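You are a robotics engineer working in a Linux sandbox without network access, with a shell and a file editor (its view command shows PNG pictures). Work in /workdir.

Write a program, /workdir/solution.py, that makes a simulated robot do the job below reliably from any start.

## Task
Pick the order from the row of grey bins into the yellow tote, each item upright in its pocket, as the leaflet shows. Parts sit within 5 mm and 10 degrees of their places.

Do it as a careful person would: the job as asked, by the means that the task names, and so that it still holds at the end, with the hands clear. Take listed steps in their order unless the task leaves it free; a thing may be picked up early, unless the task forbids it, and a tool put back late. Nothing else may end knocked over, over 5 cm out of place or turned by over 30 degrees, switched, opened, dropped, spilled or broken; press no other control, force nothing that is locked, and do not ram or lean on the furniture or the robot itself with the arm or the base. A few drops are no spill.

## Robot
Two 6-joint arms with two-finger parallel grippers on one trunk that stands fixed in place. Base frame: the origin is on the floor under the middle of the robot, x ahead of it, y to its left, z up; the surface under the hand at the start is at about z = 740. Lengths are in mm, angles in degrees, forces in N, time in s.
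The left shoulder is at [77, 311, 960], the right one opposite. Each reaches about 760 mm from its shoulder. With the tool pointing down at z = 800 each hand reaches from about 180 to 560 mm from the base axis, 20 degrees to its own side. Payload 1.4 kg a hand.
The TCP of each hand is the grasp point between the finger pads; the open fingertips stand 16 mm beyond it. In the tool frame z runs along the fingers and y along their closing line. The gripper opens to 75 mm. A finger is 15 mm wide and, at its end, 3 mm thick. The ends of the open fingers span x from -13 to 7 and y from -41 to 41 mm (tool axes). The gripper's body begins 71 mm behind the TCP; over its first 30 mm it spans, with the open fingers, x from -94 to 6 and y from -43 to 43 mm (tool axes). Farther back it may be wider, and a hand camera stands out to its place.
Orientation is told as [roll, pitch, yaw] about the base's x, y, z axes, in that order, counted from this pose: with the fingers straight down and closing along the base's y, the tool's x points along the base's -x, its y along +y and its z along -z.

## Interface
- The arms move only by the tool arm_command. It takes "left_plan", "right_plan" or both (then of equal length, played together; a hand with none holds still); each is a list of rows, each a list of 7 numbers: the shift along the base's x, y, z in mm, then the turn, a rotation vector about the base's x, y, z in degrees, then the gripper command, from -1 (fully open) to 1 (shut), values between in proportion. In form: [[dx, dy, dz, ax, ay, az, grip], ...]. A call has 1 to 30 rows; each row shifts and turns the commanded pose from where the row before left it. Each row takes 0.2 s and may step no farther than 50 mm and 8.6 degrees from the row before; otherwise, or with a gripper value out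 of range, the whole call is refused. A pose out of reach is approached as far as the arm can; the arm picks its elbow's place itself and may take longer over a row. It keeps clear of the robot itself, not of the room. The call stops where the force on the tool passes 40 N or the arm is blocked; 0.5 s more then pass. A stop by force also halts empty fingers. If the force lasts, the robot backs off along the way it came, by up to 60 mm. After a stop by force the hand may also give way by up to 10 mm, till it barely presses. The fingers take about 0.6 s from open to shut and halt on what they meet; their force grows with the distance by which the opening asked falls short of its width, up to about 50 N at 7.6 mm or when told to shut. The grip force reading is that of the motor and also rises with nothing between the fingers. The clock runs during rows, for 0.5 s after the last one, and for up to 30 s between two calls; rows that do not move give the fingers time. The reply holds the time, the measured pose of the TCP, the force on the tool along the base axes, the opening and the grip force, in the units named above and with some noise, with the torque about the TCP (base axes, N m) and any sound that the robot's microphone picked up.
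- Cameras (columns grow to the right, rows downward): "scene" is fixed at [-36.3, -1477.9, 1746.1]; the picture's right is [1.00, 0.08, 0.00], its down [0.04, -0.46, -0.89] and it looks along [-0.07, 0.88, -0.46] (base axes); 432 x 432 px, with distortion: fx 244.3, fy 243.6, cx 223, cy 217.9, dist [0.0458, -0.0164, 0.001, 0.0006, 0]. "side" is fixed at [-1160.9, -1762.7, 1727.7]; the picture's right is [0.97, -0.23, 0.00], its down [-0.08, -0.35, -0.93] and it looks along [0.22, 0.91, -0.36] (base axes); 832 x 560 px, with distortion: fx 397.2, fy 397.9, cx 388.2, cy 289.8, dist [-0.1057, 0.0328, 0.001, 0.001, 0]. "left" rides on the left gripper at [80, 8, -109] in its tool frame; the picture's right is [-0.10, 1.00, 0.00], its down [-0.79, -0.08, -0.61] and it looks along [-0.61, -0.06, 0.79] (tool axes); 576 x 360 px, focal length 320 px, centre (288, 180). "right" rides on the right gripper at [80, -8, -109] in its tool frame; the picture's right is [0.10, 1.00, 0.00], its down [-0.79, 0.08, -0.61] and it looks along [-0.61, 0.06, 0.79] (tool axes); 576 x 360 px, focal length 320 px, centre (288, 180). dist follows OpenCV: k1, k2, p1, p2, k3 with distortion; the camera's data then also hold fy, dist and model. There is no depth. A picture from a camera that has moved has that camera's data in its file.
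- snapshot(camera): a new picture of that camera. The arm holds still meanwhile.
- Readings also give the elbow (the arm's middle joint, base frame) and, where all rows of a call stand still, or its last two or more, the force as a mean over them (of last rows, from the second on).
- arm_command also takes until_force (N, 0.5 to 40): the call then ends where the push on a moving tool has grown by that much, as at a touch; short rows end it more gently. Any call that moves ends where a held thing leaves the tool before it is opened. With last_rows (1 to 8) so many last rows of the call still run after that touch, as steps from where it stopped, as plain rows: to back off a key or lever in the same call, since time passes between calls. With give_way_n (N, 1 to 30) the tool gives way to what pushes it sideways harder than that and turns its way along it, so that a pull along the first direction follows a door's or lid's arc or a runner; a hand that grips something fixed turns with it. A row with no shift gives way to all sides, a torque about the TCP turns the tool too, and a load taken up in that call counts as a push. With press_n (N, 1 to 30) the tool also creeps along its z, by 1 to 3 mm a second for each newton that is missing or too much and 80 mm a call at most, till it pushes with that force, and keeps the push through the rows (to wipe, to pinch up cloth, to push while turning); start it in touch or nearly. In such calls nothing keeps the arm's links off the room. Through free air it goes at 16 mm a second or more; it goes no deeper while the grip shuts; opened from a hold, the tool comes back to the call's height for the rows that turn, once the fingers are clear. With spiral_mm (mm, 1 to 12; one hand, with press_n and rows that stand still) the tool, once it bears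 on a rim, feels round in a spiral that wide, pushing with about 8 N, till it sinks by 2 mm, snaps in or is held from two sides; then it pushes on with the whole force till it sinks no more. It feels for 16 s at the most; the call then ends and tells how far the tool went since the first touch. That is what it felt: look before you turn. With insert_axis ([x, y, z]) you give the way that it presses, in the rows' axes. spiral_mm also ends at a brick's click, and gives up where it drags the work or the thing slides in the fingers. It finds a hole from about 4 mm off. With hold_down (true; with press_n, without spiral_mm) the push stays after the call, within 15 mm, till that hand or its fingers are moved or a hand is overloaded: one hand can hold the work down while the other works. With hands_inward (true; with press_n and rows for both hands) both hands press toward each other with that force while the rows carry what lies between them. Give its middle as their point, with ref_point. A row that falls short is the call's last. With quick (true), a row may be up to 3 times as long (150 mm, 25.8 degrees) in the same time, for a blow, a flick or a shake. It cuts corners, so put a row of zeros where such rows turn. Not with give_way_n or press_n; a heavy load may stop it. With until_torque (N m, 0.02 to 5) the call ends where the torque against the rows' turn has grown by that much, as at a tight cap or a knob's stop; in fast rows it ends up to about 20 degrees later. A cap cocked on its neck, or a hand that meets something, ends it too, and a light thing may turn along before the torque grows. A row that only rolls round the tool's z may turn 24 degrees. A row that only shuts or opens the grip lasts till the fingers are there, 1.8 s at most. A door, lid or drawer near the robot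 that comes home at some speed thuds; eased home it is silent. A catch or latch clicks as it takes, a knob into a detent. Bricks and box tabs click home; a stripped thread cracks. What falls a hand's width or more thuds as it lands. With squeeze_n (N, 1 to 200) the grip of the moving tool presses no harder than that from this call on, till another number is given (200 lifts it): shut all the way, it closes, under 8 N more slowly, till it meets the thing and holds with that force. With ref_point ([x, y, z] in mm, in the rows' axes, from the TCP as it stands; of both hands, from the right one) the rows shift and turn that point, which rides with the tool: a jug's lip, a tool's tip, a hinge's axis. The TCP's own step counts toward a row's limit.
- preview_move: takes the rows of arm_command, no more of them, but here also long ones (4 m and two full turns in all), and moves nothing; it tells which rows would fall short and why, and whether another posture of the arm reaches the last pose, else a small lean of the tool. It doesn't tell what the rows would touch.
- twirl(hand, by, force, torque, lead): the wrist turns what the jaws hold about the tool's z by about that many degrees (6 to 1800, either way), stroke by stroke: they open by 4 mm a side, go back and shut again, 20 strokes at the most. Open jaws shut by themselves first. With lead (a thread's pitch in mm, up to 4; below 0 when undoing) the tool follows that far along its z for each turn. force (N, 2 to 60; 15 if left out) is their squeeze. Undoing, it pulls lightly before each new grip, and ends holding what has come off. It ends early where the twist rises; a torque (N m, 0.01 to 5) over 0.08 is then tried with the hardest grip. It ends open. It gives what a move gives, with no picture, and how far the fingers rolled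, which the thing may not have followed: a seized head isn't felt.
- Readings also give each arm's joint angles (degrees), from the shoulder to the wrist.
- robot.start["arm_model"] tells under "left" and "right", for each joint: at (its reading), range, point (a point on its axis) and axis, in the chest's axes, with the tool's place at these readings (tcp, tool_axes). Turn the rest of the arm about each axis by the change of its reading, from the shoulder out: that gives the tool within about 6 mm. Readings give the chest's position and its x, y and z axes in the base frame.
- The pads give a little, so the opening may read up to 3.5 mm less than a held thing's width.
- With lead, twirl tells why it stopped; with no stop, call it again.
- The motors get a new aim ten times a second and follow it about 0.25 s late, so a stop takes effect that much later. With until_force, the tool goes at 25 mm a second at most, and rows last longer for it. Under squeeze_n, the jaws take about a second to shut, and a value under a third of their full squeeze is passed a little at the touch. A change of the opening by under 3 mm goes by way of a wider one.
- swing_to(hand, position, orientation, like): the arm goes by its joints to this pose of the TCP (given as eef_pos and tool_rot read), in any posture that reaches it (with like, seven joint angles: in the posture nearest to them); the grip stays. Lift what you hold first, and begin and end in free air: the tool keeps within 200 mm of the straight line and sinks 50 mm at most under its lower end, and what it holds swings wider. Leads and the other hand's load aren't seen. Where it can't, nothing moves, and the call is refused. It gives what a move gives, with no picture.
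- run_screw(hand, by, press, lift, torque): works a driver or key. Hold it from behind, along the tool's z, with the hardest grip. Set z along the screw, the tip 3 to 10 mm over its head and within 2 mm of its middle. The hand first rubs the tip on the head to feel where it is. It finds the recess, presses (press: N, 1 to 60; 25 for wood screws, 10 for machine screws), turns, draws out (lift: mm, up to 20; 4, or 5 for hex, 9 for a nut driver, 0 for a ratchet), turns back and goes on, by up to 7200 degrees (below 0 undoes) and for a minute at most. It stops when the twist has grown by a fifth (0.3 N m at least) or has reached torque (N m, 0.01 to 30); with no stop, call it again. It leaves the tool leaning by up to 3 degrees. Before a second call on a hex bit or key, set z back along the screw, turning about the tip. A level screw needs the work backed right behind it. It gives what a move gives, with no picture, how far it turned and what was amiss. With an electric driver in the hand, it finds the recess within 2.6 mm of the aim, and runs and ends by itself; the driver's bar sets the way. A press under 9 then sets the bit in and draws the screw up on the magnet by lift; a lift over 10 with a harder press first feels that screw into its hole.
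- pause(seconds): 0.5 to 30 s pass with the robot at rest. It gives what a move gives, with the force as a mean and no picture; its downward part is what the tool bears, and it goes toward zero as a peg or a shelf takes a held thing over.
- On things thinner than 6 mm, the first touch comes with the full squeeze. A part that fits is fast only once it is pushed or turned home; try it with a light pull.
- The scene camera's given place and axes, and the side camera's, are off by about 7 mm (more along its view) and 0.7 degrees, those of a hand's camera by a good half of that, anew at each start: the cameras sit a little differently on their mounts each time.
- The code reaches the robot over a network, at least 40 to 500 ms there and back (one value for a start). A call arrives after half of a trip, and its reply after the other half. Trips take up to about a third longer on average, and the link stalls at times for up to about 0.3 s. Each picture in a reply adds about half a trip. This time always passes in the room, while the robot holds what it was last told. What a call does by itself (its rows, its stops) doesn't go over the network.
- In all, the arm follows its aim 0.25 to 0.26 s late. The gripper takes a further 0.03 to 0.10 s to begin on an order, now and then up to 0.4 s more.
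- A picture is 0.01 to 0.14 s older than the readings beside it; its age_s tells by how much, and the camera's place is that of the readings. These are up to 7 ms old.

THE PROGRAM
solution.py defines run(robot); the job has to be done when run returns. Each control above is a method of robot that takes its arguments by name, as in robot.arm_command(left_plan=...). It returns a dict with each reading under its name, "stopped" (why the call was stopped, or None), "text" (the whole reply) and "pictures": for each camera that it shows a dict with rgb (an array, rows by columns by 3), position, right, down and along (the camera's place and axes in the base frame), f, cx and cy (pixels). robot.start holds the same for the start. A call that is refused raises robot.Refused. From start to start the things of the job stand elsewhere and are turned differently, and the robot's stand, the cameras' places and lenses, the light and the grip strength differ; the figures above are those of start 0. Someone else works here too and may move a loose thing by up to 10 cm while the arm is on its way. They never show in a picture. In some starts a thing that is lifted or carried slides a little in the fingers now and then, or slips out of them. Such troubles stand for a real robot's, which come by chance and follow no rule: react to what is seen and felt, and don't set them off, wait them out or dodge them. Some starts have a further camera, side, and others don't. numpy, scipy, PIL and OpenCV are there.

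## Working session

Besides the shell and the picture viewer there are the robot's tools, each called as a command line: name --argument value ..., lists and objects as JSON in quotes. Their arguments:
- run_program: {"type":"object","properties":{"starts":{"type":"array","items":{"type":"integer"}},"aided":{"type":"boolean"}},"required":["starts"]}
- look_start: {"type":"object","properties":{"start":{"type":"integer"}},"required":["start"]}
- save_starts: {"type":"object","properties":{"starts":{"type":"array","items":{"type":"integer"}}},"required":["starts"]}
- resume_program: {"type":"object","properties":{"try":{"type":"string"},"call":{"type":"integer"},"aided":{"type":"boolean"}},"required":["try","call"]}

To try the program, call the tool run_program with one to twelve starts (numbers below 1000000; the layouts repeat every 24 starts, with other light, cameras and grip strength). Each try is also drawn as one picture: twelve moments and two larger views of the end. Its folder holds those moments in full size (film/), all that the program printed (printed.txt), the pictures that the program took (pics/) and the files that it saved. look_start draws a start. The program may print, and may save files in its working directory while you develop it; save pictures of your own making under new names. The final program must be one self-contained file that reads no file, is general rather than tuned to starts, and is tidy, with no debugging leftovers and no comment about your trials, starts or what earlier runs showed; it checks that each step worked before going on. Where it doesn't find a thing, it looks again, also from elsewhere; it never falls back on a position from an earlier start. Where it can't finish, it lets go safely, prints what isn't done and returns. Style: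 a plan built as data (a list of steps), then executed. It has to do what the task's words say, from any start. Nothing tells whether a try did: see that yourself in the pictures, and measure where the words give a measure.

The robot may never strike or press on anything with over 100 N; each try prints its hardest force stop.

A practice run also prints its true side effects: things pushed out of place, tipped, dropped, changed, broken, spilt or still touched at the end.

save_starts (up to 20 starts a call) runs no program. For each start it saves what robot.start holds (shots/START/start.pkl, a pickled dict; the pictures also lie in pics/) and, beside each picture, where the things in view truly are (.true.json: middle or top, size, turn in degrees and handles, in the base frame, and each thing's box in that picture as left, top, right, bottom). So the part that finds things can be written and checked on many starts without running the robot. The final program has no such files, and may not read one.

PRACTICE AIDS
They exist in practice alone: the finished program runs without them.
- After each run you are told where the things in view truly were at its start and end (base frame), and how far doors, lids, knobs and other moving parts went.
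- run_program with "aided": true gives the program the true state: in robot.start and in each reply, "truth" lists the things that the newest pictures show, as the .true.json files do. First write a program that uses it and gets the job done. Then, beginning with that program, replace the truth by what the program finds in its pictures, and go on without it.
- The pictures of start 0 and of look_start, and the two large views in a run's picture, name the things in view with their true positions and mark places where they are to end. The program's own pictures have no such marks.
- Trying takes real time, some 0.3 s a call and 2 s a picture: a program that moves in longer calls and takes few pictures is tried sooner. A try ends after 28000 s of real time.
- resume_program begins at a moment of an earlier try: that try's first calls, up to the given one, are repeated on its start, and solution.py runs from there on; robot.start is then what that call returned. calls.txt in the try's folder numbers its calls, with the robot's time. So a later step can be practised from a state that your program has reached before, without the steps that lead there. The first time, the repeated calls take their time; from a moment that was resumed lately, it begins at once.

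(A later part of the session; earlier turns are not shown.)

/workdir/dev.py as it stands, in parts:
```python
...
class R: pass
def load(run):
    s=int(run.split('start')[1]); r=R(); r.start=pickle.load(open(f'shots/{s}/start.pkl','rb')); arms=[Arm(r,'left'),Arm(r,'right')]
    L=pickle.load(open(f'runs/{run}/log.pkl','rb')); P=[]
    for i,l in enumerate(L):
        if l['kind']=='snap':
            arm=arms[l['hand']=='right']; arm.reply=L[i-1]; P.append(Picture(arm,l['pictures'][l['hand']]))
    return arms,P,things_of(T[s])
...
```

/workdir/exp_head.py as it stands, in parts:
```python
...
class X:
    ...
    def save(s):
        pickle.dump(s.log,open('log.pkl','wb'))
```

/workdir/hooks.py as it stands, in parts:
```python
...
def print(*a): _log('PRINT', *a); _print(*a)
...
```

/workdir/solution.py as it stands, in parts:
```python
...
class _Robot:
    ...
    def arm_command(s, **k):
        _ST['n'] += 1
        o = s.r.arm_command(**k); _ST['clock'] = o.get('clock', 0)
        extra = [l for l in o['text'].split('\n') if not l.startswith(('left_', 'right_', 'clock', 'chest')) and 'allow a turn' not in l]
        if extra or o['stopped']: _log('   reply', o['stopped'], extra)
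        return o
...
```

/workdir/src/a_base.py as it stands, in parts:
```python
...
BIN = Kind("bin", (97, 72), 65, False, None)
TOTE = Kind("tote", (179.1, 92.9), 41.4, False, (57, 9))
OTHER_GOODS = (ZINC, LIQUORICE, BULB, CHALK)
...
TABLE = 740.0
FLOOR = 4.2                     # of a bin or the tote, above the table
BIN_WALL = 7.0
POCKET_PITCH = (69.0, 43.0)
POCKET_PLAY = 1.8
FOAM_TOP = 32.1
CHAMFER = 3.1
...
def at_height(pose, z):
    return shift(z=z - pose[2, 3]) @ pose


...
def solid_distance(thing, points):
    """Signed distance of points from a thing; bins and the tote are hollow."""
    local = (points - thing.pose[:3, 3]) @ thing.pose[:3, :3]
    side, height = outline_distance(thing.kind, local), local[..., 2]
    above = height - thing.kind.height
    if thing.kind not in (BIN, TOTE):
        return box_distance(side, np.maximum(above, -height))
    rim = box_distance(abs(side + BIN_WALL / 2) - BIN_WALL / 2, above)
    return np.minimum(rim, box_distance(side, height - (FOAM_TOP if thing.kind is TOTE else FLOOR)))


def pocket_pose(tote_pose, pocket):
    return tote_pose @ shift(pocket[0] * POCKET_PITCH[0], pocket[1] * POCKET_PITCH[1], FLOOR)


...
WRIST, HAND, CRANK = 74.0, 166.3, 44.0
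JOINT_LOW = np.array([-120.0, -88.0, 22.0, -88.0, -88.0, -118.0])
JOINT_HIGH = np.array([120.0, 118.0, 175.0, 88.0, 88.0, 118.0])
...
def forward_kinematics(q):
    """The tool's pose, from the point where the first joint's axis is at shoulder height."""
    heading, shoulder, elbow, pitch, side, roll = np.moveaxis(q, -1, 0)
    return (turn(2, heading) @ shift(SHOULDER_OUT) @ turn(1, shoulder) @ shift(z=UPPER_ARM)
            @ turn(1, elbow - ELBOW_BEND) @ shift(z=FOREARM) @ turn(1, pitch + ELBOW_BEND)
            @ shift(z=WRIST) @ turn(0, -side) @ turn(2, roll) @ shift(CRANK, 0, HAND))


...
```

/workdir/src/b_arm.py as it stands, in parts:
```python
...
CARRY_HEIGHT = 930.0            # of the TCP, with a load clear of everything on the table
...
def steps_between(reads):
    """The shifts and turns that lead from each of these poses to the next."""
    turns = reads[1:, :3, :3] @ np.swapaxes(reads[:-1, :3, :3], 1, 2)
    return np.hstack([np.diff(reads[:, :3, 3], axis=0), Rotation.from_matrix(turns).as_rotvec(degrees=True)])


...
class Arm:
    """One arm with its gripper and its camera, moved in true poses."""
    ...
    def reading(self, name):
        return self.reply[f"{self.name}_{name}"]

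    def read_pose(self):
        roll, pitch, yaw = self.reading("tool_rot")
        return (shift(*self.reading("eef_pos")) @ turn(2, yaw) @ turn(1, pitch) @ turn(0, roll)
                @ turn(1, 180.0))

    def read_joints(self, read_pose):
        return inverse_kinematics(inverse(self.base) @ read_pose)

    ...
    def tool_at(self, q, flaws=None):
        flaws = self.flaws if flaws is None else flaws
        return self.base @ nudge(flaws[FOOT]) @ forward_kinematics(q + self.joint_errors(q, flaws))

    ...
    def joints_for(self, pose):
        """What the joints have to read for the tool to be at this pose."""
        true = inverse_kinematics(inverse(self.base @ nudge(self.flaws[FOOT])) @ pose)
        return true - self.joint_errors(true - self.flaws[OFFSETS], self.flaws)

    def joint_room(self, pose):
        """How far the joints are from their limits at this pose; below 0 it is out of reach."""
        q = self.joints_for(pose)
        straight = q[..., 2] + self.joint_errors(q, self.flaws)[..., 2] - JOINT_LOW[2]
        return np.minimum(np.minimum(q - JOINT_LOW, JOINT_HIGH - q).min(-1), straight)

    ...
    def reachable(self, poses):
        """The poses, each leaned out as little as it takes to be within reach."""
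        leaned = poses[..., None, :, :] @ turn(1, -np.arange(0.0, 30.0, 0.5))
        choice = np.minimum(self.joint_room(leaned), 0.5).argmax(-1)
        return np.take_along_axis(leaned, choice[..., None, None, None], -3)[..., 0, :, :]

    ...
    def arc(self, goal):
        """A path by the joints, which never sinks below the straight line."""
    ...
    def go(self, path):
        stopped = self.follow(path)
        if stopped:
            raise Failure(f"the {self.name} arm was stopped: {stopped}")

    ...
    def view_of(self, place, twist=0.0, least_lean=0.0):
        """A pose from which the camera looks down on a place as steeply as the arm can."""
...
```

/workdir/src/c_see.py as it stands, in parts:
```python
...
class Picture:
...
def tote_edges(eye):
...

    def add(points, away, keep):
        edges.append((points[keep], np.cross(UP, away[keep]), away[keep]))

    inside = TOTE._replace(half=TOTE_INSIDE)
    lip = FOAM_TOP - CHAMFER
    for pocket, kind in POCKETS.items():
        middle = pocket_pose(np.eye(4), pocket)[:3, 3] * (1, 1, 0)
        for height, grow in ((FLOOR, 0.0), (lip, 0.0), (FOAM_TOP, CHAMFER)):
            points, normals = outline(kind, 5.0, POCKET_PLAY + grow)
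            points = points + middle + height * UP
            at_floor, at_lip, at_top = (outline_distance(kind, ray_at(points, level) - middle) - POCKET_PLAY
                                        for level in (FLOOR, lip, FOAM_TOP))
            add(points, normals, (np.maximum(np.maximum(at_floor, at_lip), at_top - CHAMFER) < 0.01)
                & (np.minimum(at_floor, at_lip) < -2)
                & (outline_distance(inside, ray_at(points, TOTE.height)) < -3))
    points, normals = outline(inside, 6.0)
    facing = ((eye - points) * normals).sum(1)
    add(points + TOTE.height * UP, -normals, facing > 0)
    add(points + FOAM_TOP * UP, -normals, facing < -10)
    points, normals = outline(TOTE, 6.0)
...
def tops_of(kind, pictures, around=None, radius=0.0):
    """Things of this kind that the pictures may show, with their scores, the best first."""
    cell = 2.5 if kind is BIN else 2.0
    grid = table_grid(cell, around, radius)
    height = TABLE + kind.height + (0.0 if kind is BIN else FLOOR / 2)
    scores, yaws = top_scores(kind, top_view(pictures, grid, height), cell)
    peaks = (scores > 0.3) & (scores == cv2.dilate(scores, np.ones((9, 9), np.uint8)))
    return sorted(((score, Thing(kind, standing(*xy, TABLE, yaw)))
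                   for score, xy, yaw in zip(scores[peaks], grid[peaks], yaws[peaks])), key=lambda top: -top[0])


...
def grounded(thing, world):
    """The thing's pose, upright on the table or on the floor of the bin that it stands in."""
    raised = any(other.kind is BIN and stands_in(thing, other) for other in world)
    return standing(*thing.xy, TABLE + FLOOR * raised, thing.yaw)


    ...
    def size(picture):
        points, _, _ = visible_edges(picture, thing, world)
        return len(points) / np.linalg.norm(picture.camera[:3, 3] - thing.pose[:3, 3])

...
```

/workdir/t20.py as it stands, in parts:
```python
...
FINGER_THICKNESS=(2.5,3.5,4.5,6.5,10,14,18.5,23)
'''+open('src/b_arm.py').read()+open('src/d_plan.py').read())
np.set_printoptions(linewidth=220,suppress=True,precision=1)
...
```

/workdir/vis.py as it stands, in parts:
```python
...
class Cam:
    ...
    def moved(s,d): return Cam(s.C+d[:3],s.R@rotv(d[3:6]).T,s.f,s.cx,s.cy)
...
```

```bash
cd /workdir && python3 -c "
from PIL import Image
import glob
fs=sorted(glob.glob('runs/010_start0/film/*.png'))[-2:]
ims=[Image.open(f) for f in fs]; print([i.size for i in ims])
W=Image.new('RGB',(1400,700))
for k,i in enumerate(ims):
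    s=i.size[0]/432
    W.paste(i.crop((int(225*s),int(160*s),int(385*s),int(320*s))).resize((700,700),Image.LANCZOS),(700*k,0))
W.save('tmp/m.png')
"; ls runs/010_start0/pics | tail -4
```

```text
[(640, 400), (640, 400)]
085_left.json
085_left.png
098_left.json
098_left.png
```

View /workdir/tmp/m.png

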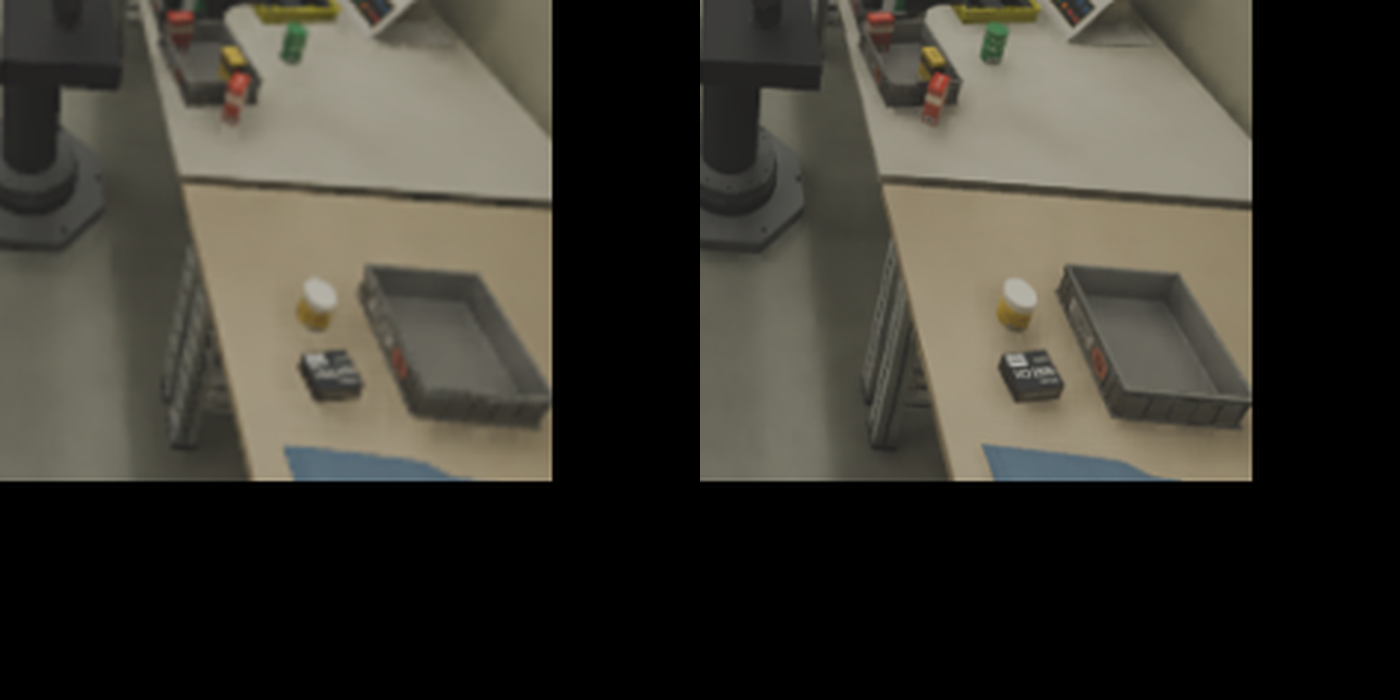

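```bash
cd /workdir && python3 -c "
from PIL import Image
import glob
fs=sorted(glob.glob('runs/010_start0/film/*.png'))[-2:]
ims=[Image.open(f) for f in fs]
W=Image.new('RGB',(1000,500))
for k,i in enumerate(ims):
    W.paste(i.crop((350,130,520,300)).resize((500,500),Image.LANCZOS),(500*k,0))
W.save('tmp/m.png')
"; cat > t30.py <<'E'
from dev import *
d=pickle.load(open('runs/010_start0/rec.pkl','rb'))
r=R(); r.start=pickle.load(open('shots/0/start.pkl','rb')); a=Arm(r,'left'); a.flaws=d['flaws']['left']
print([ (t['name'],t['centre'],t['foot_top_z']) for t in d['rec'][-1]['truth'] if 'vit' in t['name'] or 'tote' in t['name']])
q=d['rec'][-1]['joints']; p=a.tool_at(q); print(q,p[:3,3])
g=at_height(p,930); print(a.joints_for(g),a.joint_room(g))
g2=a.reachable(g); print(a.joints_for(g2))
for xy in ((529,429),(330,346)):
    v=a.view_of(np.array([*xy,810.])); print(v[:3,3],a.joints_for(v))
E
python3 t30.py
```

```text
[('order tote', [610.0, 66.0, 762.0], [740.0, 784.0]), ('vitamin jar', [644.0, 140.0, 789.0], [746.0, 832.0]), ('vitamin jar', [347.0, 346.0, 787.0], [744.0, 830.0]), ('vitamin jar', [546.0, 427.0, 783.0], [740.0, 826.0])]
[-15.9  56.8  52.4  33.2  -0.2  -0.7] [628.5 138.7 847.7]
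[-15.8  60.7  26.   55.7  -0.2  -0.7] 3.6211262078253768
[-15.8  60.7  26.   55.7  -0.2  -0.7]
[485.7 417.1 945. ] [15.9 44.8 48.5 75.8 -1.1  2.5]
[301.6 341.2 945. ] [ 10.5   3.  109.1  63.3  -1.1   2.8]
```

View /workdir/tmp/m.png

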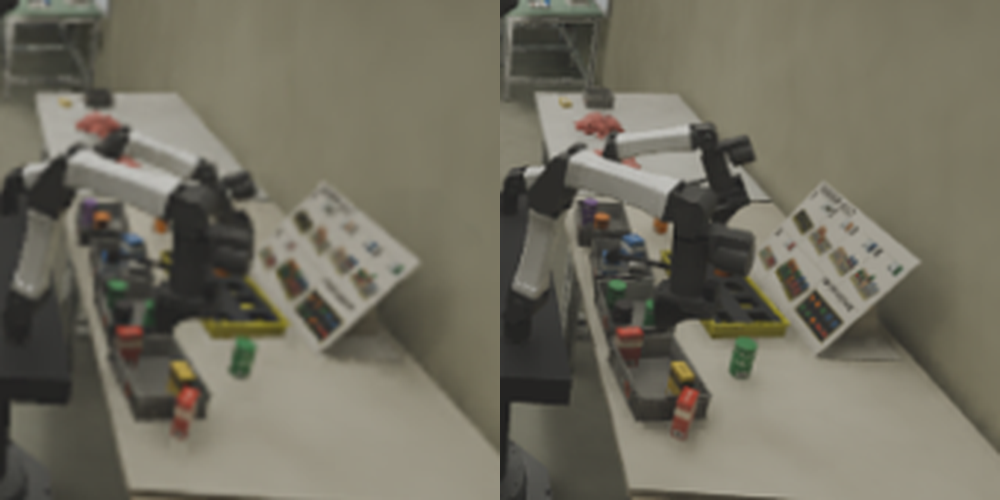

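```bash
cd /workdir
cat src/a_base.py src/b_arm.py > solution.py && cat >> solution.py <<'E'

def run(robot):
    np.set_printoptions(precision=1, suppress=True)
    out=[]
    for name in ('left','right'):
        arm=Arm(robot,name); sg=arm.side
        def q_of(e): return np.array([15*sg, 62-(e-26)*0.52, e, 130-(62-(e-26)*0.52)-e, 0,0.])
        def mv(e,per):
            s=arm.read_joints(arm.read_pose()); g=q_of(e); n=max(1,int(np.ceil(abs(g-s).max()/per)))
            reads=arm.base@forward_kinematics(s+np.outer(np.linspace(0,1,n+1),g-s))
            rows=[[*r,-1] for r in steps_between(reads).tolist()]+[[0]*6+[-1]]
            arm.reply=robot.arm_command(**{name+'_plan':rows[:30]})
            out.append(f"{name[0]} per {per} to {e} got {arm.reading('joint angles')[3]:.1f} F {arm.reading('wrist_force')} {'STOP' if arm.reply['stopped'] else ''}")
        arm.go(arm.arc(arm.tool_at(q_of(55))))
        for per in (2,5,10):
            for e in (40,34,30,26):
                mv(e,per); mv(55,per)
    open('log.txt','w').write('\n'.join(out))
E
```

```text
(no output)
```

run_program --starts '[0,5]' --aided true

```text
start 0: the program ran to its end; ended at 110 s after 50 calls; force stops 1, the hardest at 40 N; side effects: none; picture: runs/011_start0/film.png
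truly, at the start (base frame, mm): order tote middle [610.0, 66.0, 762.0], turned -83.0 degrees; mint tin middle [326.0, -31.0, 787.0], turned -96.0 degrees; mint tin middle [565.0, -242.0, 783.0], turned -82.0 degrees; vitamin jar middle [564.0, 345.0, 783.0], turned -173.0 degrees; crayon box middle [316.0, -231.0, 790.0], turned 10.0 degrees; crayon box middle [391.0, -429.0, 786.0], turned -121.0 degrees; vitamin jar middle [347.0, 346.0, 787.0], turned 60.0 degrees; vitamin jar middle [546.0, 427.0, 783.0], turned -144.0 degrees; mint tin middle [401.0, -114.0, 787.0], turned -22.0 degrees; fairy light box middle [413.0, 207.0, 789.0], turned 111.0 degrees; fairy light box middle [334.0, 103.0, 789.0], turned -95.0 degrees; liquorice tin middle [327.0, -117.0, 787.0], turned -135.0 degrees; zinc jar middle [329.0, 448.0, 787.0], turned -73.0 degrees; third pick bin middle [361.0, -71.0, 772.0], turned -88.0 degrees; first pick bin middle [361.0, 405.0, 772.0], turned -94.0 degrees; fourth pick bin middle [365.0, -304.0, 772.0], turned -83.0 degrees
truly, at the end (base frame, mm): order tote middle [610.0, 66.0, 762.0], turned -83.0 degrees; mint tin middle [326.0, -31.0, 787.0], turned -96.0 degrees; mint tin middle [565.0, -242.0, 783.0], turned -82.0 degrees; vitamin jar middle [564.0, 345.0, 783.0], turned -173.0 degrees; crayon box middle [316.0, -231.0, 790.0], turned 10.0 degrees; crayon box middle [391.0, -429.0, 786.0], turned -121.0 degrees; vitamin jar middle [347.0, 346.0, 787.0], turned 60.0 degrees; vitamin jar middle [546.0, 427.0, 783.0], turned -144.0 degrees; mint tin middle [401.0, -114.0, 787.0], turned -22.0 degrees; fairy light box middle [413.0, 207.0, 789.0], turned 111.0 degrees; fairy light box middle [334.0, 103.0, 789.0], turned -95.0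 degrees; chalk box middle [404.0, -344.0, 786.0], turned -79.0 degrees; first pick bin middle [361.0, 405.0, 772.0], turned -94.0 degrees; zinc jar middle [329.0, 448.0, 787.0], turned -73.0 degrees; fourth pick bin middle [365.0, -304.0, 772.0], turned -83.0 degrees

start 5: the program ran to its end; ended at 114 s after 50 calls; force stops 0; side effects: none; picture: runs/011_start5/film.png
truly, at the start (base frame, mm): order tote middle [597.0, -34.0, 762.0], turned -82.0 degrees; mint tin middle [338.0, -61.0, 787.0], turned -97.0 degrees; mint tin middle [415.0, -136.0, 787.0], turned 138.0 degrees; vitamin jar middle [389.0, 280.0, 787.0], turned -89.0 degrees; crayon box middle [386.0, -503.0, 786.0], turned 69.0 degrees; crayon box middle [515.0, -273.0, 786.0], turned 145.0 degrees; vitamin jar middle [321.0, 285.0, 787.0], turned -97.0 degrees; vitamin jar middle [525.0, 446.0, 783.0], turned -145.0 degrees; mint tin middle [407.0, -60.0, 787.0], turned -41.0 degrees; fairy light box middle [533.0, 237.0, 785.0], turned -173.0 degrees; fairy light box middle [339.0, 96.0, 789.0], turned 160.0 degrees; liquorice tin middle [339.0, -147.0, 787.0], turned -136.0 degrees; zinc jar middle [326.0, 370.0, 787.0], turned -74.0 degrees; third pick bin middle [373.0, -101.0, 772.0], turned -89.0 degrees; fourth pick bin middle [378.0, -350.0, 772.0], turned -90.0 degrees; first pick bin middle [358.0, 327.0, 772.0], turned -94.0 degrees
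truly, at the end (base frame, mm): order tote middle [597.0, -34.0, 762.0], turned -82.0 degrees; mint tin middle [338.0, -61.0, 787.0], turned -97.0 degrees; mint tin middle [415.0, -136.0, 787.0], turned 138.0 degrees; vitamin jar middle [389.0, 280.0, 787.0], turned -89.0 degrees; crayon box middle [386.0, -503.0, 786.0], turned 69.0 degrees; crayon box middle [515.0, -273.0, 786.0], turned 145.0 degrees; vitamin jar middle [321.0, 285.0, 787.0], turned -97.0 degrees; vitamin jar middle [525.0, 446.0, 783.0], turned -145.0 degrees; mint tin middle [407.0, -60.0, 787.0], turned -41.0 degrees; fairy light box middle [533.0, 237.0, 785.0], turned -173.0 degrees; chalk box middle [411.0, -395.0, 786.0], turned -86.0 degrees; fourth pick bin middle [378.0, -350.0, 772.0], turned -90.0 degrees; zinc jar middle [326.0, 370.0, 787.0], turned -74.0 degrees; first pick bin middle [358.0, 327.0, 772.0], turned -94.0 degrees
```

```bash
cd /workdir && for s in 0 5; do python3 - <<E
import re
L=open('runs/011_start$s/log.txt').read().split('\n')
for i in range(0,len(L),8):
    print(L[i][:8],' | '.join(re.sub(r'^.*?to (\d+) got ','',l).replace(' F ',' ') for l in L[i:i+8:2]),'  back',[l.split('F')[1].split(',')[0][2:]+('S' if 'STOP' in l else '') for l in L[i+1:i+8:2]])
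E
done
```

```text
l per 2  38.5 [-8.6, -2.0, -2.4]  | 32.8 [6.8, 1.8, 1.1]  | 27.0 [-7.3, -1.9, -1.5]  | 26.8 [-15.2, -3.8, -4.4]    back ['6.7', '6.4', '6.2', '-3.0S']
l per 5  39.0 [9.6, 2.9, 3.0]  | 37.7 [-7.1, -1.9, -2.2]  | 29.4 [-8.7, -2.0, -1.7]  | 29.5 [-9.4, -2.0, -3.1]    back ['7.8', '6.2', '3.1', '6.3']
l per 10 40.1 [-8.1, -2.5, -2.0]  | 33.3 [-9.3, -2.2, -2.5]  | 32.2 [-9.1, -3.4, -1.7]  | 26.2 [-8.4, -2.0, -0.7]    back ['5.8', '9.3', '8.6', '8.8']
r per 2  39.5 [-8.2, 2.2, -1.9]  | 34.1 [-7.5, 1.3, -0.9]  | 28.9 [4.6, -1.5, -0.7]  | 24.7 [-5.2, 1.3, 0.0]    back ['8.8', '2.0', '6.3', '7.1']
r per 5  40.2 [-9.0, 1.9, -2.4]  | 31.4 [-6.7, 1.2, -1.4]  | 31.5 [-7.5, 2.3, -1.5]  | 24.1 [-7.2, 2.2, -0.9]    back ['7.8', '6.2', '8.4', '9.0']
r per 10 39.8 [7.5, -2.7, 0.6]  | 35.7 [8.1, -1.3, 1.1]  | 29.7 [-6.1, 1.2, -1.3]  | 28.8 [-8.7, 1.9, -2.4]    back ['8.7', '4.7', '6.3', '6.1']
l per 2  39.6 [2.0, 0.9, 2.1]  | 31.6 [5.8, 1.0, 1.8]  | 27.9 [7.3, 1.8, 1.5]  | 20.2 [5.2, 1.1, -0.9] STOP   back ['4.7', '-2.5', '-1.2', '-5.0']
l per 5  39.5 [2.4, 0.7, 1.6]  | 34.3 [6.6, 1.1, 2.7]  | 27.8 [6.9, 2.3, 2.0]  | 26.5 [8.1, 3.1, 1.6]    back ['-0.3', '-0.7', '-8.8', '-8.3']
l per 10 37.5 [-2.7, -0.9, -1.9]  | 33.8 [9.5, 2.5, 0.9]  | 28.3 [8.7, 2.0, 1.0]  | 23.8 [6.7, 2.1, 0.2]    back ['-8.5', '-8.2', '-7.9', '-8.1']
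r per 2  38.8 [-8.6, 2.3, -2.4]  | 34.3 [-6.5, 2.0, -3.4]  | 32.8 [-8.1, 2.0, -1.2]  | 25.9 [-6.7, 2.2, -0.5]    back ['5.5', '5.7', '7.5', '7.3']
r per 5  39.5 [-8.2, 3.3, -1.8]  | 34.2 [-7.8, 2.2, -2.2]  | 31.1 [-9.1, 2.2, -2.6]  | 24.7 [-7.3, 0.8, -1.9]    back ['5.4', '6.8', '6.5', '5.9']
r per 10 41.5 [-9.3, 2.8, -3.0]  | 34.6 [-9.1, 2.4, -2.0]  | 29.8 [-8.9, 2.2, -2.5]  | 27.2 [-6.7, 1.7, -2.5]    back ['7.4', '5.9', '-5.0', '5.9']
```

```bash
cd /workdir && python3 - <<'E'
import re
def sub(f,a,b,n=1):
    s=open(f).read(); assert a in s,(f,a); open(f,'w').write(s.replace(a,b) if n==0 else s.replace(a,b,n))
A,B,C,D,E_='src/a_base.py','src/b_arm.py','src/c_see.py','src/d_plan.py','src/e_job.py'
sub(A,'(179.1, 92.9), 41.4','(179.1, 92.9), 43.4')
sub(A,'FLOOR = 4.2                     # of a bin or the tote, above the table\n','BIN_FLOOR = 4.0                 # heights are above the table\n')
sub(A,'FOAM_TOP = 32.1','POCKET_FLOOR = 6.2\nFOAM_TOP = 34.1')
sub(A,'if thing.kind is TOTE else FLOOR','if thing.kind is TOTE else BIN_FLOOR')
sub(A,'POCKET_PITCH[1], FLOOR)','POCKET_PITCH[1], POCKET_FLOOR)')
sub(A,'-88.0, 22.0,','-88.0, 30.0,')
sub(C,'((FLOOR, 0.0)','((POCKET_FLOOR, 0.0)'); sub(C,'in (FLOOR, lip','in (POCKET_FLOOR, lip')
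sub(C,'else FLOOR / 2','else BIN_FLOOR / 2'); sub(C,'TABLE + FLOOR * raised','TABLE + BIN_FLOOR * raised')
sub(B,'''        choice = np.minimum(self.joint_room(leaned), 0.5).argmax(-1)
''','''        margin = np.interp(leaned[..., 2, 3], (CARRY_HEIGHT - 70, CARRY_HEIGHT - 10), (0.5, 7.0))
        choice = np.minimum(self.joint_room(leaned), margin).argmax(-1)
''')
E
cat > ed.py <<'E'
A,B,C,D,E='/workdir/src/a_base.py','/workdir/src/b_arm.py','/workdir/src/c_see.py','/workdir/src/d_plan.py','/workdir/src/e_job.py'
H='/workdir/hooks.py'
def sub(f,a,b):
    s=open(f).read(); assert s.count(a)==1,(f,a,s.count(a)); open(f,'w').write(s.replace(a,b))
def between(f,a,b,new):
    s=open(f).read(); assert s.count(a)==1,(f,a,s.count(a)); i=s.index(a); j=s.index(b,i+1) if b else len(s); open(f,'w').write(s[:i]+new+s[j:])
E
grep -n "FLOOR" src/*.py | grep -v "BIN_FLOOR\|POCKET_FLOOR"; ./build.sh dev
```

```text
1453 solution.py
```

run_program --starts '[0,18,3]' --aided true

```text
start 0: the program ran to its end; ended at 764 s after 526 calls; force stops 0; side effects: none; picture: runs/012_start0/film.png
truly, at the start (base frame, mm): order tote middle [610.0, 66.0, 762.0], turned -83.0 degrees; mint tin middle [326.0, -31.0, 787.0], turned -96.0 degrees; mint tin middle [565.0, -242.0, 783.0], turned -82.0 degrees; vitamin jar middle [564.0, 345.0, 783.0], turned -173.0 degrees; crayon box middle [316.0, -231.0, 790.0], turned 10.0 degrees; crayon box middle [391.0, -429.0, 786.0], turned -121.0 degrees; vitamin jar middle [347.0, 346.0, 787.0], turned 60.0 degrees; vitamin jar middle [546.0, 427.0, 783.0], turned -144.0 degrees; mint tin middle [401.0, -114.0, 787.0], turned -22.0 degrees; fairy light box middle [413.0, 207.0, 789.0], turned 111.0 degrees;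 fairy light box middle [334.0, 103.0, 789.0], turned -95.0 degrees; liquorice tin middle [327.0, -117.0, 787.0], turned -135.0 degrees; zinc jar middle [329.0, 448.0, 787.0], turned -73.0 degrees; third pick bin middle [361.0, -71.0, 772.0], turned -88.0 degrees; first pick bin middle [361.0, 405.0, 772.0], turned -94.0 degrees; fourth pick bin middle [365.0, -304.0, 772.0], turned -83.0 degrees
truly, at the end (base frame, mm): order tote middle [610.0, 66.0, 762.0], turned -83.0 degrees; mint tin middle [552.0, 197.0, 789.0], turned 48.0 degrees; vitamin jar middle [645.0, 140.0, 789.0], turned 162.0 degrees; crayon box middle [585.0, -76.0, 792.0], turned 96.0 degrees; crayon box middle [575.0, -9.0, 792.0], turned -84.0 degrees; vitamin jar middle [569.0, 61.0, 789.0], turned -48.0 degrees; vitamin jar middle [638.0, 207.0, 789.0], turned -163.0 degrees; mint tin middle [558.0, 130.0, 789.0], turned -80.0 degrees; fairy light box middle [668.0, -66.0, 791.0], turned 97.0 degrees; fairy light box middle [660.0, 3.0, 791.0], turned -83.0 degrees; zinc jar middle [329.0, 448.0, 787.0], turned -73.0 degrees; first pick bin middle [361.0, 405.0, 772.0], turned -94.0 degrees; chalk box middle [338.0, -322.0, 757.0], turned -90.0 degrees; fourth pick bin middle [340.0, -281.0, 772.0], turned -78.0 degrees; second pick bin middle [372.0, 146.0, 772.0], turned -95.0 degrees; liquorice tin middle [327.0, -117.0, 787.0], turned -135.0 degrees
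put fairy light box 1 into its pocket: the fairy light box is not where it was seen
put mint tin 1 into its pocket: the tote does not show well enough
put mint tin 1 into its pocket: the mint tin is not where it was seen
doubt about mint tin

start 18: the program ran to its end; ended at 535 s after 350 calls; force stops 0; side effects: none; picture: runs/012_start18/film.png
truly, at the start (base frame, mm): order tote middle [503.0, -90.0, 762.0], turned -93.0 degrees; mint tin middle [238.0, -147.0, 787.0], turned -92.0 degrees; mint tin middle [312.0, -225.0, 787.0], turned -119.0 degrees; vitamin jar middle [284.0, 244.0, 787.0], turned 11.0 degrees; crayon box middle [353.0, -510.0, 790.0], turned 175.0 degrees; crayon box middle [363.0, -334.0, 786.0], turned 23.0 degrees; vitamin jar middle [440.0, 450.0, 783.0], turned -19.0 degrees; vitamin jar middle [475.0, 327.0, 783.0], turned 45.0 degrees; mint tin middle [307.0, -141.0, 787.0], turned -37.0 degrees; fairy light box middle [474.0, 151.0, 785.0], turned 156.0 degrees; fairy light box middle [297.0, 102.0, 789.0], turned -18.0 degrees; zinc jar middle [259.0, 317.0, 787.0], turned -67.0 degrees; liquorice tin middle [245.0, -232.0, 787.0], turned -132.0 degrees; third pick bin middle [276.0, -184.0, 772.0], turned -85.0 degrees; first pick bin middle [295.0, 277.0, 772.0], turned -88.0 degrees; bulb box middle [307.0, 5.0, 783.0], turned -93.0 degrees
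truly, at the end (base frame, mm): order tote middle [503.0, -90.0, 762.0], turned -93.0 degrees; mint tin middle [464.0, -18.0, 789.0], turned -153.0 degrees; mint tin middle [545.0, -94.0, 789.0], turned -57.0 degrees; vitamin jar middle [548.0, -25.0, 789.0], turned -11.0 degrees; crayon box middle [458.0, -159.0, 792.0], turned -93.0 degrees; crayon box middle [451.0, -227.0, 792.0], turned 87.0 degrees; vitamin jar middle [460.0, -88.0, 789.0], turned -86.0 degrees; vitamin jar middle [552.0, 47.0, 789.0], turned -18.0 degrees; mint tin middle [466.0, 51.0, 789.0], turned -165.0 degrees; fairy light box middle [542.0, -161.0, 791.0], turned 87.0 degrees; fairy light box middle [537.0, -231.0, 791.0], turned -3.0 degrees; zinc jar middle [259.0, 317.0, 787.0], turned -67.0 degrees; chalk box middle [419.0, -521.0, 786.0], turned -81.0 degrees; fourth pick bin middle [383.0, -480.0, 772.0], turned -85.0 degrees; first pick bin middle [295.0, 277.0, 772.0], turned -88.0 degrees; liquorice tin middle [245.0, -232.0, 787.0], turned -132.0 degrees

start 3: the program ran to its end; ended at 347 s after 261 calls; force stops 1, the hardest at 44 N; side effects: pk bin3 tipped; pk bin3 is still touched; pk tin1 is still touched; pk liquorice is still touched; pk liquorice does not stay where it was left; picture: runs/012_start3/film.png
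truly, at the start (base frame, mm): order tote middle [576.0, 164.0, 762.0], turned -92.0 degrees; mint tin middle [340.0, 97.0, 787.0], turned 169.0 degrees; mint tin middle [509.0, -101.0, 783.0], turned 72.0 degrees; vitamin jar middle [601.0, 409.0, 783.0], turned -1.0 degrees; crayon box middle [346.0, -180.0, 790.0], turned 147.0 degrees; vitamin jar middle [414.0, 475.0, 787.0], turned -132.0 degrees; vitamin jar middle [584.0, 514.0, 783.0], turned 55.0 degrees; mint tin middle [422.0, 73.0, 787.0], turned 64.0 degrees; fairy light box middle [398.0, 314.0, 789.0], turned 175.0 degrees; fairy light box middle [340.0, 209.0, 789.0], turned -89.0 degrees; liquorice tin middle [350.0, -12.0, 787.0], turned -132.0 degrees; bulb box middle [408.0, 214.0, 783.0], turned -86.0 degrees; second pick bin middle [373.0, 256.0, 772.0], turned -88.0 degrees; third pick bin middle [381.0, 36.0, 772.0], turned -85.0 degrees; fourth pick bin middle [384.0, -192.0, 772.0], turned -94.0 degrees; chalk box middle [414.0, -238.0, 786.0], turned -90.0 degrees
truly, at the end (base frame, mm): order tote middle [576.0, 164.0, 762.0], turned -92.0 degrees; mint tin middle [484.0, 403.0, 837.0], turned 145.0 degrees; mint tin middle [620.0, 162.0, 789.0], turned 106.0 degrees; vitamin jar middle [621.0, 231.0, 789.0], turned -8.0 degrees; crayon box middle [412.0, -361.0, 786.0], turned 122.0 degrees; vitamin jar middle [624.0, 301.0, 789.0], turned 15.0 degrees; fairy light box middle [613.0, 23.0, 791.0], turned 88.0 degrees; liquorice tin middle [474.0, 323.0, 854.0], turned -105.0 degrees; third pick bin middle [521.0, 338.0, 865.0], turned -91.0 degrees; first pick bin middle [375.0, 488.0, 772.0], turned -100.0 degrees; zinc jar middle [348.0, 534.0, 787.0], turned -80.0 degrees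; second pick bin middle [373.0, 256.0, 772.0], turned -88.0 degrees; bulb box middle [408.0, 214.0, 783.0], turned -86.0 degrees; chalk box middle [414.0, -238.0, 786.0], turned -90.0 degrees; balm middle [400.0, -725.0, 771.0], turned -90.0 degrees; fourth pick bin middle [384.0, -192.0, 772.0], turned -94.0 degrees
put mint tin 2 into its pocket: the mint tin is not where it was seen
put mint tin 3 into its pocket: the tote does not show well enough

    ~~~~~~~~~~^^^^^^^^^^^^^^^^^^^^^^^^^^^^^^^^^^^^^^^
  File "solution.py", line 1421, in w
    t = _time.process_time(); r = fn(s, *a, **k)
                                  ~~^^^^^^^^^^^^
  File "solution.py", line 394, in settle
    self.go(self.line(goal))
    ~~~~~~~^^^^^^^^^^^^^^^^^
  File "solution.py", line 382, in go
    raise Failure(f"the {self.name} arm was stopped: {stopped}")
<run_path>.Failure: the left arm was stopped: stopped in row 3 (left hand): the force on the tool passed its limit at 44 N (the readings are from after the stop); the commanded pose is now the measured one
```

```bash
cd /workdir && cat > lg.sh <<'E'
#!/bin/bash
# lg.sh RUN FROM TO [all] : compact log lines between call numbers
awk -v a=${2:-0} -v b=${3:-9999} '/^\[/{n=substr($0,2,4)+0} n>=a&&n<=b' /workdir/runs/$1/log.txt | { if [ "$4" = all ]; then cat; else grep -v "settle\|stance\|set_fingers\|feel_to False"; fi; } | sed -E 's/ cpu 0\.[0-9]$//; s/  +/ /g; s/\[ /[/g; s/ \]/]/g' | cut -c1-${W:-170}
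E
chmod +x lg.sh; grep -n "PRINT\|=====" runs/012_start3/log.txt | cut -c1-150; ./lg.sh 012_start3 200 300
```

```text
28:[ 54    63] fill ========= vitamin jar
48:[ 81   107] fill ========= vitamin jar
68:[108   139] fill ========= vitamin jar
88:[134   171] fill ========= fairy light box
108:[160   203] fill ========= fairy light box
128:[185   237] fill ========= mint tin
148:[213   282] fill ========= mint tin
153:[218   289] PRINT put mint tin 2 into its pocket: the mint tin is not where it was seen
154:[219   290] fill ========= mint tin
174:[244   320] fill ========= mint tin
186:[257   342] PRINT put mint tin 3 into its pocket: the tote does not show well enough
[201 269] trace check_load pic 49 mint ti match 0.44 n 36 change [0.9 0.6 4.3 -0. 1.8 0.1] at [625.9 162. 790.9]
[211 280] insert True
[212 280] trace sits_right pic 50 mint ti match 0.46 n 22 change [1.3 4.1 -3.1 -0.7 0.6 0.4] at [630.4 159.8 743.7]
[213 282] fill ========= mint tin
[215 285] find_again left min(428,72,8|0.75)
[215 285] choose_grip (-2, -1) left Grip(lean=15, depth=25, quarter=0) True
[218 289] trace take pic 52 mint ti match 0.02 n 2 change [-1.4 2.2 -0.1 -0. 0. -0.] at [426.5 74.3 743.9]
[218 289] PRINT put mint tin 2 into its pocket: the mint tin is not where it was seen
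[219 290] fill ========= mint tin
[221 293] find_again left min(404,92,11|0.75)
[221 293] choose_grip (-2, -1) left Grip(lean=20, depth=18, quarter=0) True
[224 296] trace take pic 54 mint ti match 0.73 n 58 change [1.8 0.9 -1.6 -0. -0. 0.8] at [405.7 93.1 742.4]
[230 305] trace check_load pic 55 mint ti match 0.50 n 51 change [-1.2 0.4 1.8 -0. -2.3 0.] at [478.8 244.9 878.3]
[230 305] trace find_tote pic 55 tote match 0.80 n 193 change [-0.4 -0.6 -0.2 0. 0.1 -0.1] at [582.8 163. 739.8]
[233 308] trace check_load pic 56 mint ti match 0.49 n 50 change [-1. 0.2 0.7 -0.1 1.1 0.1] at [545.2 303.1 790.8]
[242 318] insert True
[243 318] trace sits_right pic 57 mint ti match 0.80 n 48 change [0.6 -2.1 -1. 0.1 0.6 -0.4] at [542.2 301.7 745.1]
[244 320] fill ========= mint tin
[246 323] find_again left min(346,98,9|0.78)
[246 323] choose_grip (-1, -1) left Grip(lean=15, depth=25, quarter=0) True
[249 326] trace take pic 59 mint ti match 0.65 n 55 change [-0.7 -1.1 -1.4 -0.1 -0. 0.2] at [345.3 96.5 742.6]
[257 342] trace check_load pic 60 mint ti match 0.25 n 26 change [-4.8 -0.6 2.1 0.1 4. -0.1] at [483.5 215.9 886.2]
[257 342] trace find_tote pic 60 tote match 0.17 n 35 change [1.8 -0.2 0.2 0. 0. -0.1] at [582.6 161.2 740.2]
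[257 342] trace find_tote pic 60 tote match 0.17 n 35 change [1.7 -0.1 0.1 0. 0. 0.1] at [582.7 161.3 740.1]
[257 342] PRINT put mint tin 3 into its pocket: the tote does not show well enough
[260 346] trace check_load pic 61 mint ti match 0.09 n 9 change [-5.7 1.5 0.7 -0. -2.1 0.] at [507.8 403.9 798.9]
[261 347] reply stopped in row 3 (left hand): the force on the tool passed its limit at 44 N (the readings are from after the stop); the commanded pose is now the measure
[261 347] Traceback (most recent call last):
 File "solution.py", line 1376, in run
 step.action(job, *step.arguments)
 ~~~~~~~~~~~^^^^^^^^^^^^^^^^^^^^^^
 File "solution.py", line 1421, in w
 t = _time.process_time(); r = fn(s, *a, **k)
 ~~^^^^^^^^^^^^
 File "solution.py", line 1339, in fill
 if direct and (self.insert(arm, pocket) or self.insert(arm, pocket)):
 ~~~~~~~~~~~^^^^^^^^^^^^^
 File "solution.py", line 1421, in w
 t = _time.process_time(); r = fn(s, *a, **k)
 ~~^^^^^^^^^^^^
 File "solution.py", line 1297, in insert
 self.find_tote(picture)
 ~~~~~~~~~~~~~~^^^^^^^^^
 File "solution.py", line 1164, in find_tote
 raise Failure("the tote does not show well enough")
<run_path>.Failure: the tote does not show well enough

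During handling of the above exception, another exception occurred:

Traceback (most recent call last):
 File "solution.py", line 1448, in run
 try: _run(_Robot(robot))
 ~~~~^^^^^^^^^^^^^^^
 File "solution.py", line 1380, in run
 job.recover()
 ~~~~~~~~~~~^^
 File "solution.py", line 1352, in recover
 self.stand_aside(arm, self.empty_pockets(arm.load.thing.kind)[0])
 ~~~~~~~~~~~~~~~~^^^^^^^^^^^^^^^^^^^^^^^^^^^^^^^^^^^^^^^^^^^^^^^^^
 File "solution.py", line 1421, in w
 t = _time.process_time(); r = fn(s, *a, **k)
 ~~^^^^^^^^^^^^
 File "solution.py", line 1284, in stand_aside
 File "solution.py", line 1421, in w
 t = _time.process_time(); r = fn(s, *a, **k)
 ~~^^^^^^^^^^^^
 File "solution.py", line 382, in go
 raise Failure(f"the {self.name} arm was stopped: {stopped}")
<run_path>.Failure: the left arm was stopped: stopped in row 3 (left hand): the force on the tool passed its limit at 44 N (the readings are from after the stop); the com

[261 347] end cpu 21.045761033
```

```bash
cd /workdir && ./lg.sh 012_start3 246 257 all; cat > pics.py <<'E'
# pics.py RUN n1 n2 ... : the program's pictures (by picture number), turned upright
import sys,glob,cv2,numpy as np
fs=[f for f in sorted(glob.glob(f'/workdir/runs/{sys.argv[1]}/pics/*.png')) if not f.split('/')[-1].startswith('000')]
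ims=[]
for n in sys.argv[2:]:
    im=cv2.convertScaleAbs(cv2.imread(fs[int(n)-1])[::-1,::-1].copy(),alpha=1.25); cv2.putText(im,n+' '+fs[int(n)-1].split('_')[-1][:-4],(4,16),0,.55,(0,255,255),2); ims.append(im)
c=2 if len(ims)>1 else 1
ims+=[0*ims[0]]*(-len(ims)%c)
cv2.imwrite('/workdir/tmp/m.png',np.vstack([np.hstack(ims[i:i+c]) for i in range(0,len(ims),c)]))
E
python3 pics.py 012_start3 51 52 53 58 59 60
```

```text
[246 323] find_again left min(346,98,9|0.78)
[246 323] choose_grip (-1, -1) left Grip(lean=15, depth=25, quarter=0) True
[246 323] stance take cost 2.3 open 66.0 rise 0.0 [345.8 97.7 805.] hd 9 lean 15 clear [5.] room 55.9
[249 326] trace take pic 59 mint ti match 0.65 n 55 change [-0.7 -1.1 -1.4 -0.1 -0. 0.2] at [345.3 96.5 742.6]
[251 328] settle l miss [1.1 -0.7 0.2] [-0.2 -0.2 -0.1] F [-2.5, 1.7, -0.3] q [-35. 21. 109. 43. 9. -39.]
[252 331] feel_to False l miss [1. 0.2 1.5] [-0. 0.1 -0.3] F [-0.6, -0.6, 2.0] q [-35. 26. 113. 32. 9. -40.]
[253 332] settle l miss [-0.5 0.1 -0.5] [0. 0. -0.1] F [0.3, -0.4, 0.9] q [-35. 26. 114. 32. 9. -39.]
[254 338] set_fingers l 0.0 46.0 31.1
[257 342] trace check_load pic 60 mint ti match 0.25 n 26 change [-4.8 -0.6 2.1 0.1 4. -0.1] at [483.5 215.9 886.2]
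[257 342] trace find_tote pic 60 tote match 0.17 n 35 change [1.8 -0.2 0.2 0. 0. -0.1] at [582.6 161.2 740.2]
[257 342] trace find_tote pic 60 tote match 0.17 n 35 change [1.7 -0.1 0.1 0. 0. 0.1] at [582.7 161.3 740.1]
[257 342] PRINT put mint tin 3 into its pocket: the tote does not show well enough
```

View /workdir/tmp/m.png

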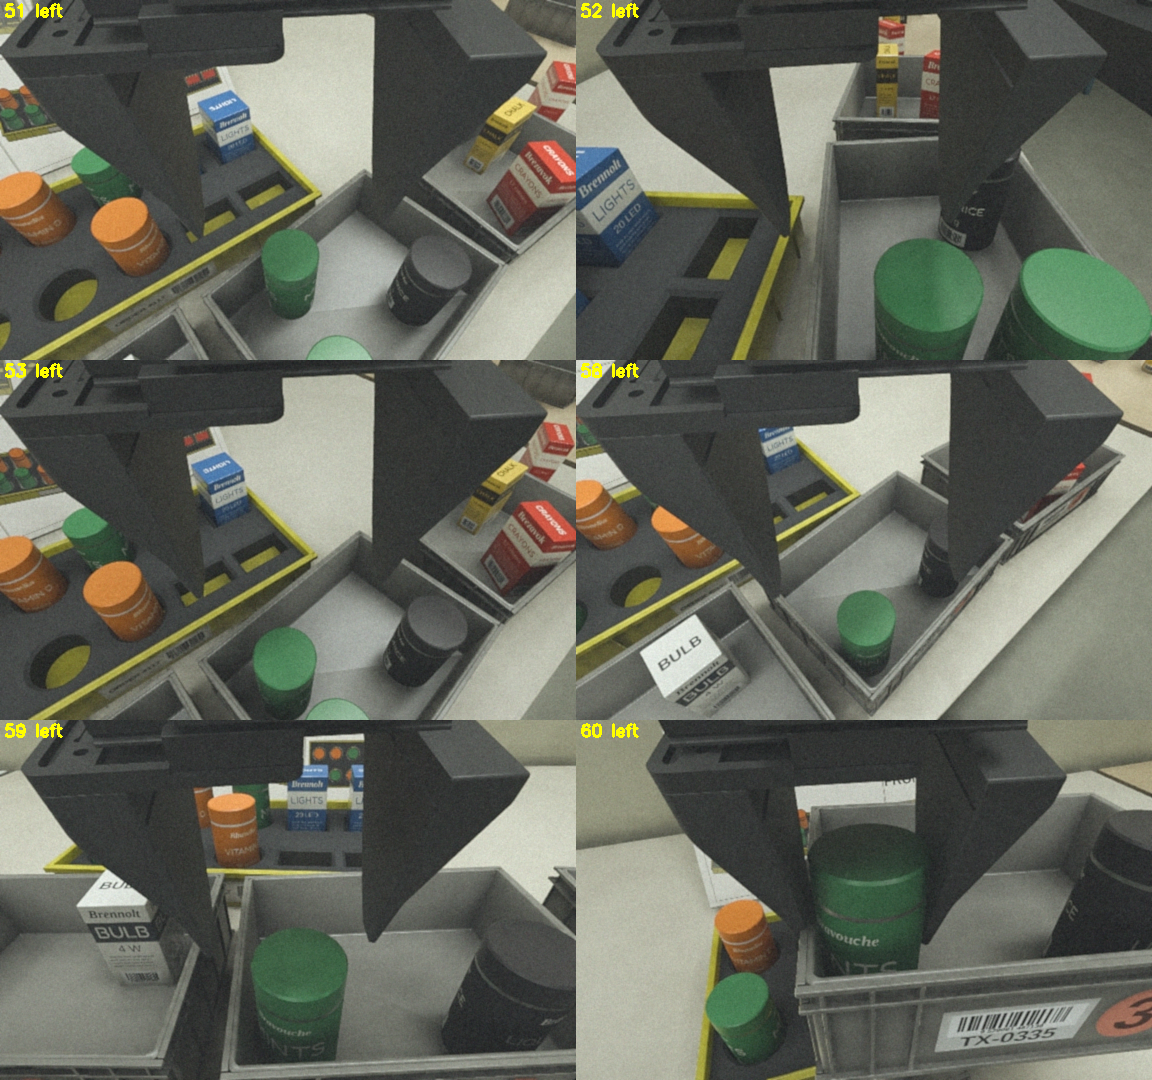

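```bash
cd /workdir && grep -n "PRINT\|=====\|choose_grip" runs/012_start0/log.txt | cut -c1-150 | sed 's/ cpu.*//'; cat > moved.py <<'E'
# moved.py RUN: when did the true things move (aided runs)
import sys,pickle,numpy as np
d=pickle.load(open(f'/workdir/runs/{sys.argv[1]}/rec.pkl','rb')); known=[]
for r in d['rec']:
    new=[]
    for t in r['truth'] or []:
        c=np.array(t['centre']); 
        if not any(k[0]==t['name'] and np.linalg.norm(k[1]-c)<2.5 for k in known):
            if r['n']>12 and c[2]<800 and not(t['foot_top_z'][0]==746): new.append(f"{t['name']} {c.round().tolist()} yaw {t['yaw']}")
            known.append((t['name'],c))
    if new: print('pic',r['n'],'call',r['call'],'hold' if r['hold'] else '',new)
E
python3 moved.py 012_start0; python3 moved.py 012_start18;python3 moved.py 012_start3
```

```text
28:[ 54    69] fill ========= vitamin jar
30:[ 57    84] choose_grip (-1, 1) left Grip(lean=35, depth=25, quarter=0) True
48:[ 85   120] fill ========= vitamin jar
50:[ 87   123] choose_grip (-2, 1) left Grip(lean=30, depth=18, quarter=0) True
68:[112   156] fill ========= vitamin jar
70:[114   159] choose_grip (0, -1) left Grip(lean=25, depth=25, quarter=0) True
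88:[141   197] fill ========= fairy light box
90:[143   200] choose_grip (2, 1) right Grip(lean=10, depth=18, quarter=0) False
93:[147   210] PRINT put fairy light box 1 into its pocket: the fairy light box is not where it was seen
94:[148   212] fill ========= fairy light box
96:[151   219] choose_grip (2, 1) right Grip(lean=55, depth=12, quarter=0) True
114:[176   258] fill ========= fairy light box
116:[179   266] choose_grip (1, 1) right Grip(lean=50, depth=18, quarter=0) True
154:[230   336] choose_grip (1, 1) right Grip(lean=55, depth=18, quarter=0) True
172:[255   369] fill ========= mint tin
174:[257   373] choose_grip (0, 1) left Grip(lean=45, depth=18, quarter=0) True
190:[273   397] PRINT put mint tin 1 into its pocket: the tote does not show well enough
197:[284   411] fill ========= mint tin
199:[286   413] choose_grip (0, 1) left Grip(lean=50, depth=18, quarter=0) True
202:[289   417] PRINT put mint tin 1 into its pocket: the mint tin is not where it was seen
203:[290   419] fill ========= mint tin
205:[292   421] choose_grip (0, 1) left Grip(lean=50, depth=18, quarter=0) True
224:[315   451] PRINT doubt about mint tin
225:[316   453] fill ========= mint tin
227:[319   461] choose_grip (-1, -1) left Grip(lean=25, depth=18, quarter=0) True
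245:[350   507] fill ========= mint tin
247:[353   514] choose_grip (-2, -1) right Grip(lean=70, depth=18, quarter=0) True
279:[398   581] choose_grip (-2, -1) left Grip(lean=0, depth=25, quarter=0) True
297:[419   612] fill ========= crayon box
299:[422   618] choose_grip (2, -1) right Grip(lean=25, depth=18, quarter=90) True
329:[471   686] choose_grip (2, -1) right Grip(lean=30, depth=25, quarter=90) True
347:[497   720] fill ========= crayon box
349:[499   723] choose_grip (1, -1) right Grip(lean=50, depth=12, quarter=90) True
pic 50 call 230  ['fairy light box [490.0, -245.0, 785.0] yaw -76.0']
pic 52 call 240 hold ['mint tin [558.0, -333.0, 783.0] yaw -82.0']
pic 59 call 286  ['mint tin [634.0, 277.0, 783.0] yaw -80.0']
pic 78 call 398  ['mint tin [359.0, 176.0, 787.0] yaw -78.0']
pic 89 call 461 hold ['fourth pick bin [340.0, -281.0, 772.0] yaw -78.0', 'chalk box [338.0, -322.0, 757.0] yaw -90.0']
pic 90 call 471  ['crayon box [511.0, -266.0, 786.0] yaw 89.0']
pic 52 call 218  ['mint tin [399.0, 93.0, 787.0] yaw 62.0']
```

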